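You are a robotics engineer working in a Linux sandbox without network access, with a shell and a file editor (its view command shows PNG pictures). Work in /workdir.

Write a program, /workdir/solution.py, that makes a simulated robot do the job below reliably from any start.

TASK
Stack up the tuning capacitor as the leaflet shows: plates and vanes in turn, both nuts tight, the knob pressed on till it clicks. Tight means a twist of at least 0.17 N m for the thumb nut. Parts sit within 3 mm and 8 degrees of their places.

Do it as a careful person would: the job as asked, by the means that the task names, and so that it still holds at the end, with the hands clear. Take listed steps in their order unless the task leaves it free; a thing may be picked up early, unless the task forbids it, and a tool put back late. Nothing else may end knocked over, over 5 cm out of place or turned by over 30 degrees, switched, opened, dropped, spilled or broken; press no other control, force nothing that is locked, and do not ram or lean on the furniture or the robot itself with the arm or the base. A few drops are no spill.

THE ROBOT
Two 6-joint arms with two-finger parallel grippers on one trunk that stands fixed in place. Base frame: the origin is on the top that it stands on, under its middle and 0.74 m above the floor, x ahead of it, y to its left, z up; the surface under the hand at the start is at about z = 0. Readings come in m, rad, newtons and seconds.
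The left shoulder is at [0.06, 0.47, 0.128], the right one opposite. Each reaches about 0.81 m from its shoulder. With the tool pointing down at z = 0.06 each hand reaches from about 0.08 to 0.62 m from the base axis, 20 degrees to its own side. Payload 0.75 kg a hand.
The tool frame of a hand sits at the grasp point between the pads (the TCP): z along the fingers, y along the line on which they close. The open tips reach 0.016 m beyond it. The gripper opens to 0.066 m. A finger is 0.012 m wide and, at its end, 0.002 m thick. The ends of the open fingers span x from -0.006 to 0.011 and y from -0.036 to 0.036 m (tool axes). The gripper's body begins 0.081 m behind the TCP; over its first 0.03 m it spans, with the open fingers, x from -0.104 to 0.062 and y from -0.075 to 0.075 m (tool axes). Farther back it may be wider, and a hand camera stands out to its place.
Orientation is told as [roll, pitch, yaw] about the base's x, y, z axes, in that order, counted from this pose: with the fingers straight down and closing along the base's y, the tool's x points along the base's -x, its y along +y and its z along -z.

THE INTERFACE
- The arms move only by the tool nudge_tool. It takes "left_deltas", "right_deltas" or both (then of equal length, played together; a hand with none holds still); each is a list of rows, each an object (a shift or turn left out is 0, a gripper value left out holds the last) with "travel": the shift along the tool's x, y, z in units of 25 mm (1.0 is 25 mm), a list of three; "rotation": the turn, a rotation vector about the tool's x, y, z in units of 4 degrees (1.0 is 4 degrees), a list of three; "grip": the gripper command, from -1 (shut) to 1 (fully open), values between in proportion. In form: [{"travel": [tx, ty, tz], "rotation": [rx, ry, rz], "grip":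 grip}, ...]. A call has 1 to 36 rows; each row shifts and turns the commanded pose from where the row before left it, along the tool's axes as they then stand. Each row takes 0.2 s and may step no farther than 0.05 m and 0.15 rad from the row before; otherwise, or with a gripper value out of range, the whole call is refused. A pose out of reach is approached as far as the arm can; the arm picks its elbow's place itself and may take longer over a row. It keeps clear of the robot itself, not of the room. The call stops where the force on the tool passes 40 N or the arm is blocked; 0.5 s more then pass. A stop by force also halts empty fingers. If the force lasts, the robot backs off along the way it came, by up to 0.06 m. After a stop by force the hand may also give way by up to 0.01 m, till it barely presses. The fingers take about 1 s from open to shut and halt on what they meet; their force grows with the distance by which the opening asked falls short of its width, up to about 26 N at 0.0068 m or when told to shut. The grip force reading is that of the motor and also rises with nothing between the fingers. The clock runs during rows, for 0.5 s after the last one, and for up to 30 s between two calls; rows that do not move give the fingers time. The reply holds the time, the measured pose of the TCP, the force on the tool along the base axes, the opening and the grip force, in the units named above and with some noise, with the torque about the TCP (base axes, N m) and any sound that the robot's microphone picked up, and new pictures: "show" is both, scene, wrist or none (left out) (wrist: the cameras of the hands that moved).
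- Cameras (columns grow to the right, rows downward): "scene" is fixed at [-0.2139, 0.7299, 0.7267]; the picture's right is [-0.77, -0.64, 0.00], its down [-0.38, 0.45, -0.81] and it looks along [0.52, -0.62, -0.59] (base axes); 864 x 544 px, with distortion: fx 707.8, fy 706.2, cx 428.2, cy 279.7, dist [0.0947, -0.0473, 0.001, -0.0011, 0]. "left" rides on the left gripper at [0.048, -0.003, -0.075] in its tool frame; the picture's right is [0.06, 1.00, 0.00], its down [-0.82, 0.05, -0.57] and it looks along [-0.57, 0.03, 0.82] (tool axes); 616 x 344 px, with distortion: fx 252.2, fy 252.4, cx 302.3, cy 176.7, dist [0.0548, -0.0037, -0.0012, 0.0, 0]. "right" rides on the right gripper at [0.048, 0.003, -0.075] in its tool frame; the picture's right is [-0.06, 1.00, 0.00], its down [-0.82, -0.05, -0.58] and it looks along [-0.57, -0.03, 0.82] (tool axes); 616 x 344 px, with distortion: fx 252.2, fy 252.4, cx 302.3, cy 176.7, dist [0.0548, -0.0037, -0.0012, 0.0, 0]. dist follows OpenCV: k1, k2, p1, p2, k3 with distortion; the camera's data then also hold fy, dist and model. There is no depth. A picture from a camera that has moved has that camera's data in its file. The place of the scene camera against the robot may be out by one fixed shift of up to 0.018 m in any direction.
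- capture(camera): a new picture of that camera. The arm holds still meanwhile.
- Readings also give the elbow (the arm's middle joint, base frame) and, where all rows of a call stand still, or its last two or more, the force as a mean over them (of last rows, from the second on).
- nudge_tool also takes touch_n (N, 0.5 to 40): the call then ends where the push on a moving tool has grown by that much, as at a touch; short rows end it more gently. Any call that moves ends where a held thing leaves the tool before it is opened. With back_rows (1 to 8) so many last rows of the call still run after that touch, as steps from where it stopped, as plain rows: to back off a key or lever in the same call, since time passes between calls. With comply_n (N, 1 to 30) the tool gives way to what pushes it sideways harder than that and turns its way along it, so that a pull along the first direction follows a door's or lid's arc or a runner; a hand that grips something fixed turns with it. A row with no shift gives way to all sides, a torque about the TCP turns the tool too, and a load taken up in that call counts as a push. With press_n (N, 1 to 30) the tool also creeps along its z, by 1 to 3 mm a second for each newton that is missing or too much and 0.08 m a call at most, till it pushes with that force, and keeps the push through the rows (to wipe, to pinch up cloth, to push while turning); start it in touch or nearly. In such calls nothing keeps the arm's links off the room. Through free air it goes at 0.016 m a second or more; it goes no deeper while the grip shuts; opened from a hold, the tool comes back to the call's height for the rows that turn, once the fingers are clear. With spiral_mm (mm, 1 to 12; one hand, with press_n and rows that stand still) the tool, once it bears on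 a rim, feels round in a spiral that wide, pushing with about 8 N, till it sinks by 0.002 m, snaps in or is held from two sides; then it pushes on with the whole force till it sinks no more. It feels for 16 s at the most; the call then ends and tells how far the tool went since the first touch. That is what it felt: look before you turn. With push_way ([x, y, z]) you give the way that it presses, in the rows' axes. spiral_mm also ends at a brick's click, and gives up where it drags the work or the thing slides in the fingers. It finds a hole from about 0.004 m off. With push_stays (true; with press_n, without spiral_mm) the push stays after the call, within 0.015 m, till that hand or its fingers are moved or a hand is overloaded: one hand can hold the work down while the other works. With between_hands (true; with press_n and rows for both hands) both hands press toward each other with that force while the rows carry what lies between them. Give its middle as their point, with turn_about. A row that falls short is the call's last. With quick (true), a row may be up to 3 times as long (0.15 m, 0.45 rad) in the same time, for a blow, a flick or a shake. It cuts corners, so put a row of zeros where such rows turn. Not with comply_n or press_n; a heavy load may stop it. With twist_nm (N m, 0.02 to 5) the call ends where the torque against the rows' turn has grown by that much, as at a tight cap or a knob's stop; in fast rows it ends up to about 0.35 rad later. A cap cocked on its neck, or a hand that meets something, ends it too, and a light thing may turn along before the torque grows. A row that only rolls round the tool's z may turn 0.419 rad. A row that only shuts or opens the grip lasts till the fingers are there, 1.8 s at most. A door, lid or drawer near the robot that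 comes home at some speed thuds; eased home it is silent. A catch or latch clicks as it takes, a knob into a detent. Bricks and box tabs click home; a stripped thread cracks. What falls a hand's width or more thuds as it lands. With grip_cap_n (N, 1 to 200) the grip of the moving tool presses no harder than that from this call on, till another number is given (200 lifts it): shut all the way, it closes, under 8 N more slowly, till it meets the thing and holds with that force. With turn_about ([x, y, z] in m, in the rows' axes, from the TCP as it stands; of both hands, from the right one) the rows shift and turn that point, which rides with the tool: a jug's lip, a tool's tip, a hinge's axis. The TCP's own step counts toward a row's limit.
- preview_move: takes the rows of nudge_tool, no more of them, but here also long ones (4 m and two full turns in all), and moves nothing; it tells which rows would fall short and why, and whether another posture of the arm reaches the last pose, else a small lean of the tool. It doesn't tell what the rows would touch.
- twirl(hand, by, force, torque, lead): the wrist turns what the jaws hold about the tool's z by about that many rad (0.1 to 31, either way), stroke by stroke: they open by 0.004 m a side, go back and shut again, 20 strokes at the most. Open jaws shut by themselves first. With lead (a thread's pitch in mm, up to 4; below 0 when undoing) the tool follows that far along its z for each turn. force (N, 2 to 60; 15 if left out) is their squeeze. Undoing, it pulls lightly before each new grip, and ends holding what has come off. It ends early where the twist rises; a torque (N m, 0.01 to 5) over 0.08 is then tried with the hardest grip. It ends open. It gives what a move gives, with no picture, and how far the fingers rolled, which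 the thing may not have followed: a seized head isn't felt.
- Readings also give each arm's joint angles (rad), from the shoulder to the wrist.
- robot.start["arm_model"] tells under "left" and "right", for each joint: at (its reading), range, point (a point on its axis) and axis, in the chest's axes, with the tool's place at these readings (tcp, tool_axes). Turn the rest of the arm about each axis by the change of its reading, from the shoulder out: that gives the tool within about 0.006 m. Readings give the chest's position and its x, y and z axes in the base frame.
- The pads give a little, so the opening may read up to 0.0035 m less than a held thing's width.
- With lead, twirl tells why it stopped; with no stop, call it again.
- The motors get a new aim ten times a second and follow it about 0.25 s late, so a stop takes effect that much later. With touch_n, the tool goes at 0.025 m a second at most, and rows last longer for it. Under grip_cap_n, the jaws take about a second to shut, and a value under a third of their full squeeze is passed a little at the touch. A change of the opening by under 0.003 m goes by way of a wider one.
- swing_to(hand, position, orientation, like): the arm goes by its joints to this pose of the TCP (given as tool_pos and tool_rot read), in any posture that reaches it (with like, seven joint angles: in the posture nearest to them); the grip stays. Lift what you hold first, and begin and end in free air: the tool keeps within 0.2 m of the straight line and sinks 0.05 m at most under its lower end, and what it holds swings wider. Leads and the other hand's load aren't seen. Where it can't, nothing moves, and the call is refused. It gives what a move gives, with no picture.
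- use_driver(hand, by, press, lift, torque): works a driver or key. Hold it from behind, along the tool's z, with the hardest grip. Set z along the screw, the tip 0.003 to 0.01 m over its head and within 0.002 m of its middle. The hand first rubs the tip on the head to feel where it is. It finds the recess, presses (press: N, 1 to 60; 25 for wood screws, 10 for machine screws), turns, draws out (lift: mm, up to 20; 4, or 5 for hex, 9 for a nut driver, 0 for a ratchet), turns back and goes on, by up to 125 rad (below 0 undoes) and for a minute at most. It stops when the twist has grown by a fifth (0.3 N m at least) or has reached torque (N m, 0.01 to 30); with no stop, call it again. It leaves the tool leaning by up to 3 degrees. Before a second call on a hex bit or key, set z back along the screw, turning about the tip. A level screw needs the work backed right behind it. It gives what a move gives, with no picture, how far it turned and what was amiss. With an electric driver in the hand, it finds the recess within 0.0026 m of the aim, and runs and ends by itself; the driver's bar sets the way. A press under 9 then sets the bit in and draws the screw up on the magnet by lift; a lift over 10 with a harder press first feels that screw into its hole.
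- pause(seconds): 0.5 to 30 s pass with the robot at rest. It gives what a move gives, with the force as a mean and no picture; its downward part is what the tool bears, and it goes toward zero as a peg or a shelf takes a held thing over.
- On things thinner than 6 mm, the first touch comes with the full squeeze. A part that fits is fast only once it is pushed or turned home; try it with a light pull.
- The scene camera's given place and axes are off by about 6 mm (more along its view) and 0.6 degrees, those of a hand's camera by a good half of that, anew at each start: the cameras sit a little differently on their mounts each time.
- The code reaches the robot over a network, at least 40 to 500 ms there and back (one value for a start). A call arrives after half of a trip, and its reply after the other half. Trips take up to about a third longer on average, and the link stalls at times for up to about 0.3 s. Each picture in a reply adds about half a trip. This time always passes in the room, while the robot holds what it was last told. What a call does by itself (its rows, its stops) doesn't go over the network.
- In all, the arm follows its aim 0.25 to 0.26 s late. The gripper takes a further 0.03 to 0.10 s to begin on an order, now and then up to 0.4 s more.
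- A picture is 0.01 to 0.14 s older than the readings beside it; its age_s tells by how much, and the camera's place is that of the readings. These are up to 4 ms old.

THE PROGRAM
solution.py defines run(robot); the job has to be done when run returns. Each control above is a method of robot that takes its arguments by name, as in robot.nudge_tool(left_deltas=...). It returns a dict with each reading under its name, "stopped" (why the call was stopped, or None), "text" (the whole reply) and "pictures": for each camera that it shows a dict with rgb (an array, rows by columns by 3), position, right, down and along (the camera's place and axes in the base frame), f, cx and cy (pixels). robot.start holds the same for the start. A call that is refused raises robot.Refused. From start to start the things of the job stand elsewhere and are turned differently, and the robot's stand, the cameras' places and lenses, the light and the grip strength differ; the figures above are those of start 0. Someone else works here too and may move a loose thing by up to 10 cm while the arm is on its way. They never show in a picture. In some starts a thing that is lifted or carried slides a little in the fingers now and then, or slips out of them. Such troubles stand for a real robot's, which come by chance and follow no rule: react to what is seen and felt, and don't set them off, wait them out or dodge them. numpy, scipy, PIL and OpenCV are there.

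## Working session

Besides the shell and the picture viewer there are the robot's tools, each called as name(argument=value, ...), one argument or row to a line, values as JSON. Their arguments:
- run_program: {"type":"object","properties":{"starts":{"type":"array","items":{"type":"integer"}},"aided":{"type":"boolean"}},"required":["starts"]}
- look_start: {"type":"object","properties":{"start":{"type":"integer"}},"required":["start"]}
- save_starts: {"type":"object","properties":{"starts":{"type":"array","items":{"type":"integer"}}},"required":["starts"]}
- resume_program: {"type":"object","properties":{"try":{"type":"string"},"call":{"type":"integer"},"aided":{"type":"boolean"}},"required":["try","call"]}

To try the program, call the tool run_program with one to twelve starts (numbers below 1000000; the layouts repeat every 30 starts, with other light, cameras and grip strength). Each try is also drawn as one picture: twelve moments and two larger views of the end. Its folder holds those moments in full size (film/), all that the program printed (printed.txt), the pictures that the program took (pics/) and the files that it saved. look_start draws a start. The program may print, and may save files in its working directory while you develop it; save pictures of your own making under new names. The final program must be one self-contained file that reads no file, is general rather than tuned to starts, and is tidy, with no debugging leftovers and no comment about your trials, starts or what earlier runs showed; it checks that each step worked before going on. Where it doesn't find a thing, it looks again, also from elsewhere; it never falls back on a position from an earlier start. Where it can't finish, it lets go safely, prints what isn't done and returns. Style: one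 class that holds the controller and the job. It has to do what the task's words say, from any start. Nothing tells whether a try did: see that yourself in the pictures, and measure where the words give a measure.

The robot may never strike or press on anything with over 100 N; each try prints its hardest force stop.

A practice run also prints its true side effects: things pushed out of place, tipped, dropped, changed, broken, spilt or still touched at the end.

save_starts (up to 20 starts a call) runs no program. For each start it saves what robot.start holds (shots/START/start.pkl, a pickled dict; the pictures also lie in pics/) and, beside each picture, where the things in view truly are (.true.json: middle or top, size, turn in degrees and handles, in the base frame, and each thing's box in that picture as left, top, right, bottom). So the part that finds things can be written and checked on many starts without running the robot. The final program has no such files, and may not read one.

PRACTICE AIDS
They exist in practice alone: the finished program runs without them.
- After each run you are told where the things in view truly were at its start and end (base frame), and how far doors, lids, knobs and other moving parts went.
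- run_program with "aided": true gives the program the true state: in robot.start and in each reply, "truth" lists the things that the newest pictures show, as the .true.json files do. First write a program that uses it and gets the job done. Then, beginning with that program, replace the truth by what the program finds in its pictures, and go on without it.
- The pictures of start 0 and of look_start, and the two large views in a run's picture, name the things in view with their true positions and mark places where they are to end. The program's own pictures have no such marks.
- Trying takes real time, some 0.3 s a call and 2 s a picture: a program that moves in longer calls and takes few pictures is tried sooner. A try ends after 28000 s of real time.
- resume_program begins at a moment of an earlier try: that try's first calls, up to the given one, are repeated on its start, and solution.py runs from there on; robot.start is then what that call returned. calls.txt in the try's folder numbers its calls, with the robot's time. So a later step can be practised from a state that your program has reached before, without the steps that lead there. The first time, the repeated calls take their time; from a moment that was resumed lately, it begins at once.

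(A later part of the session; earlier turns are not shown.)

```bash
cd /workdir && ls && wc -l src/*.py exp/*.py
```

```text
__pycache__
b.sh
dev.py
exp
kin.py
mont.py
old
pics
runs
shots
solution.py
src
start0
tmp
   102 src/a_geom.py
   176 src/b_shape.py
   150 src/c_view.py
    86 src/d_arm.py
   149 src/e_parts.py
    87 src/f_calib.py
    44 src/g_map.py
    67 src/h_find.py
   173 src/m_motion.py
   164 src/n_see.py
   212 src/o_hand.py
   105 src/p_mount.py
    76 exp/core.py
    54 exp/dbg.py
    29 exp/e10.py
    40 exp/e2.py
    36 exp/e3.py
    15 exp/e4.py
    11 exp/e5.py
    32 exp/e6.py
    37 exp/e7.py
    36 exp/e8.py
    49 exp/e9.py
    14 exp/fit1.py
    25 exp/fit2.py
    26 exp/fit3.py
    45 exp/fit4.py
     8 exp/fit5.py
    27 exp/fit6.py
    46 exp/fit7.py
    18 exp/reg.py
    19 exp/top.py
   139 exp/vis0.py
  2297 total
```

```bash
cd /workdir && cat src/a_geom.py src/b_shape.py src/c_view.py
```

```text
"""Stacks up the tuning capacitor: plates and vanes in turn, end plate, collar, two thumb nuts, knob."""
import itertools
from types import SimpleNamespace as Record

import cv2
import numpy as np
from scipy.optimize import least_squares
from scipy.spatial.transform import Rotation

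MM = 1e-3
DEG = np.pi / 180
UP = np.array([0.0, 0.0, 1.0])
DOWN = np.diag([-1.0, 1.0, -1.0])
Unfinished = RuntimeError


# ---------------------------------------------------------------- poses (4 x 4 matrices)

def pose(rot=None, pos=(0, 0, 0)):
    out = np.eye(4)
    out[:3, 3] = pos
    if rot is not None:
        out[:3, :3] = rot
    return out


def shift(x=0.0, y=0.0, z=0.0):
    return pose(None, (x, y, z))


def inv(T):
    return pose(T[:3, :3].T, -T[:3, :3].T @ T[:3, 3])


def apply(T, points):
    return np.asarray(points, float) @ T[:3, :3].T + T[:3, 3]


def turn(vector):
    return cv2.Rodrigues(np.asarray(vector, float))[0]


def turn_of(rot):
    return Rotation.from_matrix(rot[:3, :3]).as_rotvec()


def rot_y(angle):
    c, s = np.cos(angle), np.sin(angle)
    return np.array([[c, 0, s], [0, 1, 0], [-s, 0, c]])


def rot_z(angle):
    c, s = np.cos(angle), np.sin(angle)
    return np.array([[c, -s, 0], [s, c, 0], [0, 0, 1]])


def twist(v):
    return pose(turn(v[3:]), v[:3])


def twist_of(T):
    return np.r_[T[:3, 3], turn_of(T)]


def flat(x, y, yaw, z=0.0):
    return pose(rot_z(yaw), (x, y, z))


def yaw_of(T):
    return np.arctan2(T[1, 0] - T[0, 1], T[0, 0] + T[1, 1])


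def tilt_of(T):
    return np.arccos(np.clip(T[2, 2], -1, 1))


def wrap(angle):
    return (angle + np.pi) % (2 * np.pi) - np.pi


def norm(v):
    return float(np.linalg.norm(v))


def unit(v):
    return np.asarray(v, float) / max(norm(v), 1e-12)


def align(a, b):
    """The smallest rotation that takes direction a to direction b."""
    axis = np.cross(a, b)
    return turn(unit(axis) * np.arctan2(norm(axis), np.dot(a, b)))



def between(a, b, share):
    return a @ twist(share * twist_of(inv(a) @ b))


def turned_about(T, point, rot):
    """The pose T, turned by rot (in its own axes) about a point of its own."""
    return T @ pose(rot, point - rot @ point)


# ---------------------------------------------------------------- edge models (built in mm, asked in m)

def line(a, b, n):
    a, b = np.array(a, float), np.array(b, float)
    return a + ((np.arange(n) + 0.5) / n)[:, None] * (b - a), np.tile(unit(b - a), (n, 1))


def arc(centre, radius, n, a0=0.0, a1=2 * np.pi):
    a = a0 + (a1 - a0) * (np.arange(n) + 0.5) / n
    return centre + radius * np.c_[np.cos(a), np.sin(a)], np.sign(a1 - a0) * np.c_[-np.sin(a), np.cos(a)]


def rectangle(x0, x1, y0, y1, n, m):
    return [line((x0, y0), (x1, y0), n), line((x1, y0), (x1, y1), m),
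            line((x1, y1), (x0, y1), n), line((x0, y1), (x0, y0), m)]


def within(x0, x1, y0, y1):
    return lambda x, y: np.minimum(np.minimum(x - x0, x1 - x), np.minimum(y - y0, y1 - y))


def new_shape():
    """A body of slabs and upright rods; an edge row holds point, tangent, side normal and the face it bounds."""
    return Record(edges=np.zeros((0, 10)), slabs=[], rods=[])


def add_rim(shape, curves, z, facing=0):
    for points, tangents in curves:
        zero = np.zeros(len(points))
        rows = np.c_[points, zero + z, tangents, zero, tangents[:, 1], -tangents[:, 0], zero, zero + facing]
        shape.edges = np.vstack([shape.edges, rows])


def add_line(shape, a, b, n):
    shape.edges = np.vstack([shape.edges, np.hstack([*line(a, b, n), np.zeros((n, 4))])])


def add_slab(shape, curves, z0, z1, inside):
    add_rim(shape, curves, z1, 1)
    add_rim(shape, curves, z0, -1)
    shape.slabs.append((z0, z1, inside))


def add_rod(shape, centre, radius, z0, z1, around, along):
    if around:
        add_rim(shape, [arc(centre, radius, around)], z1, 1)
        add_rim(shape, [arc(centre, radius, around)], z0, -1)
    shape.rods.append((*centre, radius, z0, z1, along))


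def hides(shape, points, eye, margin=-0.05):
    """Which points the body covers from eye, when it is grown by margin (mm)."""
    p = points / MM
    d = eye / MM - p
    d[np.abs(d[:, 2]) < 1e-6, 2] = 1e-6
    hidden = np.zeros(len(p), bool)
    for z0, z1, inside in shape.slabs:
        for z in (z0 + 0.1, (z0 + z1) / 2, z1 - 0.1):
            t = (z - p[:, 2]) / d[:, 2]
            hidden |= (t > 0) & (t < 1) & (inside(p[:, 0] + t * d[:, 0], p[:, 1] + t * d[:, 1]) > -margin)
    for x, y, radius, z0, z1, _ in shape.rods:
        ta, tb = (z0 + 0.1 - p[:, 2]) / d[:, 2], (z1 - 0.1 - p[:, 2]) / d[:, 2]
        low, high = np.maximum(np.minimum(ta, tb), 0), np.minimum(np.maximum(ta, tb), 1)
        o = p[:, :2] - (x, y)
        t = np.clip(-(o * d[:, :2]).sum(1) / ((d[:, :2] ** 2).sum(1) + 1e-9), low, high)
        hidden |= (high > low) & (np.hypot(*(o + t[:, None] * d[:, :2]).T) < radius + margin)
    return hidden


def outline(shape, eye):
    """Edge points, their tangents, and which of them can be seen from eye."""
    e = eye / MM
    to_eye = e - shape.edges[:, :3]
    facing = shape.edges[:, 9]
    seen = [((shape.edges[:, 6:9] * to_eye).sum(1) > 0) | (facing * to_eye[:, 2] > 0) | (facing == 0)]
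    points, tangents = [shape.edges[:, :3]], [shape.edges[:, 3:6]]
    for x, y, radius, z0, z1, along in shape.rods:
        distance = max(np.hypot(e[0] - x, e[1] - y), 1e-6)
        for side in (-1, 1):
            a = np.arctan2(e[1] - y, e[0] - x) + side * np.arccos(min(1, radius / distance))
            foot = (x + radius * np.cos(a), y + radius * np.sin(a))
            p, t = line((*foot, z0), (*foot, z1), along)
            points.append(p)
            tangents.append(t)
            seen.append(np.full(along, distance > radius))
    points = np.vstack(points) * MM
    return points, np.vstack(tangents), np.concatenate(seen) & ~hides(shape, points, eye)


POST_X, POST_Y, SHAFT_Y = 48.0, 13.75, -12.21


def base_shape():
    shape = new_shape()
    slab, ceramic = (-78.36, 78.36, -60.78, 60.28), (-61.84, 61.84, -34.12, 37.57)
    add_slab(shape, rectangle(*slab, 40, 30), 10.3, 16.1, within(*slab))
    add_slab(shape, rectangle(*ceramic, 40, 24), 16.1, 22.8, within(*ceramic))
    add_rim(shape, rectangle(-50.1, 50.1, -57.4, -41.1, 24, 6), 16.3)
    for side in (-1, 1):
        add_rod(shape, (side * POST_X, POST_Y), 2.82, 22.8, 90.2, 0, 20)
        add_rim(shape, [arc((side * POST_X, POST_Y), 2.82, 12)], 22.8, -1)
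        add_rim(shape, [arc((side * POST_X, POST_Y), 2.1, 12)], 91.8)
    half = 3.93
    add_rod(shape, (0, SHAFT_Y), half, 22.8, 70, 0, 0)
    add_rod(shape, (0, SHAFT_Y), 2.89, 72, 100, 0, 12)
    add_rim(shape, rectangle(-half, half, SHAFT_Y - half, SHAFT_Y + half, 3, 3), 22.8, -1)
    for x in (-half, half):
        for y in (SHAFT_Y - half, SHAFT_Y + half):
            add_line(shape, (x, y, 26), (x, y, 66), 10)
    return shape


def plate_shape():
    """The notched plate; its origin lies midway between the feet of its two bosses."""
    shape = new_shape()
    front, back, radius, notch = -22.62, 21.72, 15.83, (0, -23.17)
    a = np.arcsin((front - notch[1]) / radius)
    x = radius * np.cos(a)
    curves = [line((-58, front), (-x, front), 16), arc(notch, radius, 20, np.pi - a, a),
              line((x, front), (58, front), 16), *rectangle(-58, 58, front, back, 40, 16)[1:]]
    sheet = within(-58, 58, front, back)
    add_slab(shape, curves, 3.2, 4.3, lambda u, v: np.minimum(sheet(u, v), np.hypot(u, v - notch[1]) - radius))
    for side in (-1, 1):
        add_rod(shape, (side * POST_X, 0), 8, 4.3, 12, 24, 3)
        add_rim(shape, [arc((side * POST_X, 0), 3.34, 14)], 12)
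    return shape


def vane_shape():
    shape = new_shape()
    curves = [arc((0, 0), 40, 50, -np.pi / 2, np.pi / 2), line((0, 40), (0, 11.9), 12), line((0, -11.9), (0, -40), 12)]
    add_slab(shape, curves, 8.6, 10, lambda u, v: np.minimum(u, 40 - np.hypot(u, v)))
    add_rod(shape, (0, 0), 11.9, 0, 12, 32, 3)
    add_rim(shape, rectangle(-4.39, 4.39, -4.39, 4.39, 4, 4), 12)
    return shape


def end_plate_shape():
    """The ceramic end plate; its origin lies midway under its two post holes."""
    shape = new_shape()
    body = (-60, 60, -40, 14)
    add_slab(shape, rectangle(*body, 40, 18), 0, 8, within(*body))
    for centre in ((-POST_X, 0), (POST_X, 0), (0, SHAFT_Y - POST_Y)):
        add_rim(shape, [arc(centre, 3.65, 12)], 8)
        add_rim(shape, [arc(centre, 3.65, 12)], 0)
    return shape


def round_shape(radius, height, bore):
    shape = new_shape()
    add_rod(shape, (0, 0), radius, 0, height, 40, 4)
    for z in (0, height) if bore else ():
        add_rim(shape, [arc((0, 0), bore, 14)], z)
    return shape


def nut_shape():
    """The knurled disc of a thumb nut; its flank mirrors the mat, so its lower rim counts for less."""
    shape = new_shape()
    add_rod(shape, (0, 0), 12.05, 3, 13, 0, 3)
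    add_rim(shape, [arc((0, 0), 12.05, 44)], 13, 1)
    add_rim(shape, [arc((0, 0), 12.05, 18)], 3, -1)
    add_rim(shape, [arc((0, 0), 3.33, 18)], 13)
    return shape


def finger_shape(width):
    """The sharp edges of both fingers, in the tool frame."""
    shape = new_shape()
    outer, inner = (7.95, 0.08, 17.5), (-2.24, -0.09, 17.05)
    for side in (-1, 1):
        for a, b, n in ((outer, inner, 10), (inner, (-21.26, 5.22, -35), 30), (outer, (16.09, 20.02, -25), 30)):
            add_line(shape, *((x, side * (y + width / 2 / MM), z) for x, y, z in (a, b)), n)
    return shape


# ---------------------------------------------------------------- pictures, and fitting edge models to them

def view_of(picture):
    """A picture with its lens, its camera's pose T, and the mask of what is clear to see."""
    rgb = np.ascontiguousarray(picture['rgb'], np.uint8)
    u, _, vt = np.linalg.svd(np.array([picture['right'], picture['down'], picture['along']], float).T)
    clear = np.zeros(rgb.shape[:2], np.uint8)
    clear[4:-3, 3:-3] = 1
    return Record(rgb=rgb, image=rgb.astype(np.float32), clear=clear, responses=None,
                  f=np.array([picture['f'], picture.get('fy', picture['f'])], float),
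                  c=np.array([picture['cx'], picture['cy']], float),
                  k=np.array(picture.get('dist', np.zeros(5)), float), T=pose(u @ vt, picture['position']))


def project(view, points):
    """Pixels of points that are given in the camera's frame."""
    z = np.maximum(points[..., 2], 1e-3)
    x, y = points[..., 0] / z, points[..., 1] / z
    r = np.minimum(x * x + y * y, 2.5)
    k1, k2, p1, p2, k3 = view.k
    g = 1 + r * (k1 + r * (k2 + r * k3))
    return np.stack([x * g + 2 * p1 * x * y + p2 * (r + 2 * x * x),
                     y * g + p1 * (r + 2 * y * y) + 2 * p2 * x * y], -1) * view.f + view.c


def ray(view, pixel):
    lens = np.array([[view.f[0], 0, view.c[0]], [0, view.f[1], view.c[1]], [0, 0, 1]])
    return np.r_[cv2.undistortPoints(np.array(pixel, float).reshape(1, 1, 2), lens, view.k).ravel(), 1]


def shows(view, pixels):
    h, w = view.clear.shape
    p = np.clip(np.rint(pixels), 0, (w - 1, h - 1)).astype(int)
    return view.clear[p[..., 1], p[..., 0]] > 0


def contrast(difference):
    """Size of a colour difference, with hue counting for more than brightness."""
    grey = (difference[..., 0] + difference[..., 1] + difference[..., 2]) / 3
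    hue = sum((difference[..., i] - grey) ** 2 for i in range(3))
    return np.sqrt(grey ** 2 + 2 * hue)


def seen_edges(view, shape, T, covers=()):
    """The edge points of shape at T (camera frame) that nothing hides, with their pixels and normals."""
    points, tangents, seen = outline(shape, inv(T)[:3, 3])
    placed = apply(T, points)
    for other, where in covers:
        back = inv(where)
        seen &= ~hides(other, apply(back, placed), back[:3, 3], 0.6)
    pixels = project(view, placed)
    seen &= shows(view, pixels) & (placed[:, 2] > 0.02)
    along = project(view, placed + tangents @ T[:3, :3].T * 1e-4) - pixels
    along /= np.linalg.norm(along, axis=1)[:, None] + 1e-9
    return points[seen], pixels[seen], np.c_[along[seen, 1], -along[seen, 0]]


def find_edges(view, pixels, normals, reach, spread):
    """Distance along each normal to the likeliest edge, and that edge's contrast (0: none)."""
    s = np.arange(-reach - 1, reach + 1.01, 0.5)
    middle = pixels[:, None] + normals[:, None] * s[None, :, None]
    profiles = []
    for side in (-1, 0, 1):
        grid = (middle + side * (normals[:, ::-1] * (1, -1))[:, None]).astype(np.float32)
        profiles.append(cv2.remap(view.image, grid[..., 0], grid[..., 1], cv2.INTER_CUBIC,
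                                  borderMode=cv2.BORDER_REPLICATE))
    mean = sum(profiles) / 3
    across = contrast(mean[:, 2:] - mean[:, :-2])
    sideways = contrast(profiles[2] - profiles[0])[:, 2:-2] / 2
    a, b, c = across[:, :-2], across[:, 1:-1], across[:, 2:]
    s = s[2:-2]
    merit = ((b >= a) & (b > c) & (b > 3) & (sideways < 0.6 * b)) * np.sqrt(b) * np.exp(-0.5 * (s / spread) ** 2)
    i = merit.argmax(1)
    k = np.arange(len(pixels))
    a, b, c = a[k, i], b[k, i], c[k, i]
    offset = s[i] + np.clip(0.25 * (a - c) / np.minimum(a - 2 * b + c, -1e-6), -0.3, 0.3)
    return offset, b * (merit[k, i] > 0)


NUDGES = np.array([twist(d) for d in np.eye(6) * 1e-5])


def fit_shape(view, shape, T, sigma, reaches=(4, 3, 2, 2, 1.5), covers=(), prior=None):
    """Fits the pose T (camera frame); sigma tells how far it may stray from prior, in the body's axes.

    Gives the pose, the share of its edges that were found, their number, and what they tell of the pose.
    """
    prior = T if prior is None else prior
    stiffness = np.diag(1 / np.asarray(sigma, float) ** 2)
    information = np.zeros((6, 6))
    for reach in reaches:
        points, pixels, normals = seen_edges(view, shape, T, covers)
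        if len(points) < 8:
            break
        offset, strength = find_edges(view, pixels, normals, np.ceil(reach), 0.6 * reach)
        steps = project(view, np.array([apply(T @ nudge, points) for nudge in NUDGES]))
        J = ((steps - pixels) * normals).sum(2).T / 1e-5
        stray = twist_of(inv(prior) @ T)
        x = np.zeros(6)
        for scale in (0.6 * reach, 0.35 * reach, 0.25 * reach):
            w = np.minimum(strength / 15, 1) / (1 + ((offset - J @ x) / scale) ** 2) ** 2 / (0.4 + scale) ** 2
            information = J.T @ (w[:, None] * J)
            x = np.linalg.solve(information + stiffness, J.T @ (w * offset) - stiffness @ stray)
        T = T @ twist(x)
    points, pixels, normals = seen_edges(view, shape, T, covers)
    if len(points) < 8:
        return Record(T=T, score=0.0, count=0, information=np.zeros((6, 6)))
    offset, strength = find_edges(view, pixels, normals, 2, 1)
    score = np.mean(np.minimum(strength / 8, 1) * np.exp(-0.5 * (offset / 0.7) ** 2))
    return Record(T=T, score=float(score), count=len(points), information=information)


def edge_responses(view):
    """For eight directions: how well each pixel lies on an edge with that normal."""
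    if view.responses is None:
        smooth = cv2.GaussianBlur(view.image, (0, 0), 0.8)
        gx, gy = (cv2.Sobel(smooth, cv2.CV_32F, *d, scale=1 / 8) for d in ((1, 0), (0, 1)))
        strengths = [contrast(gx * np.float32(np.cos(a)) + gy * np.float32(np.sin(a)))
                     for a in np.arange(8) * np.pi / 8]
        peak = np.max(strengths, 0)
        crest = peak / (cv2.dilate(peak, np.ones((3, 3))) + 1e-3)
        weight = peak ** 2 / (peak ** 2 + 25) * crest ** 2
        maps = [cv2.GaussianBlur(weight * (s / (peak + 1e-3)) ** 8, (0, 0), 1.2) for s in strengths]
        maps = np.array([np.minimum(2 * m, 1) for m in maps])
        view.responses = np.where(view.clear > 0, maps - 0.5 * maps.mean(0), 0.15).astype(np.float32)
    return view.responses


def search(view, shape, guesses, span, keep=4, covers=()):
    """Slides each guessed pose up to span pixels over the picture; gives the best ones, moved there."""
    span = int(np.ceil(span))
    padded = np.pad(edge_responses(view), ((0, 0), (span, span), (span, span)), constant_values=0.15)
    windows = np.lib.stride_tricks.sliding_window_view(padded, (2 * span + 1, 2 * span + 1), (1, 2))
    found = []
    for T in guesses:
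        points, pixels, normals = seen_edges(view, shape, T, covers)
        if len(points) < 12:
            continue
        thin = slice(None, None, 1 + len(points) // 200)
        p = np.rint(pixels[thin]).astype(int)
        bins = np.rint(np.arctan2(normals[thin, 1], normals[thin, 0]) / np.pi * 8).astype(int) % 8
        scores = windows[bins, p[:, 1], p[:, 0]].mean(0)
        row, column = np.unravel_index(scores.argmax(), scores.shape)
        middle = apply(T, points).mean(0)
        moved = ray(view, project(view, middle) + (column - span, row - span))
        found.append((scores[row, column], pose(align(unit(middle), unit(moved))) @ T))
    found.sort(key=lambda item: -item[0])
    return [T for _, T in found[:keep]]
```

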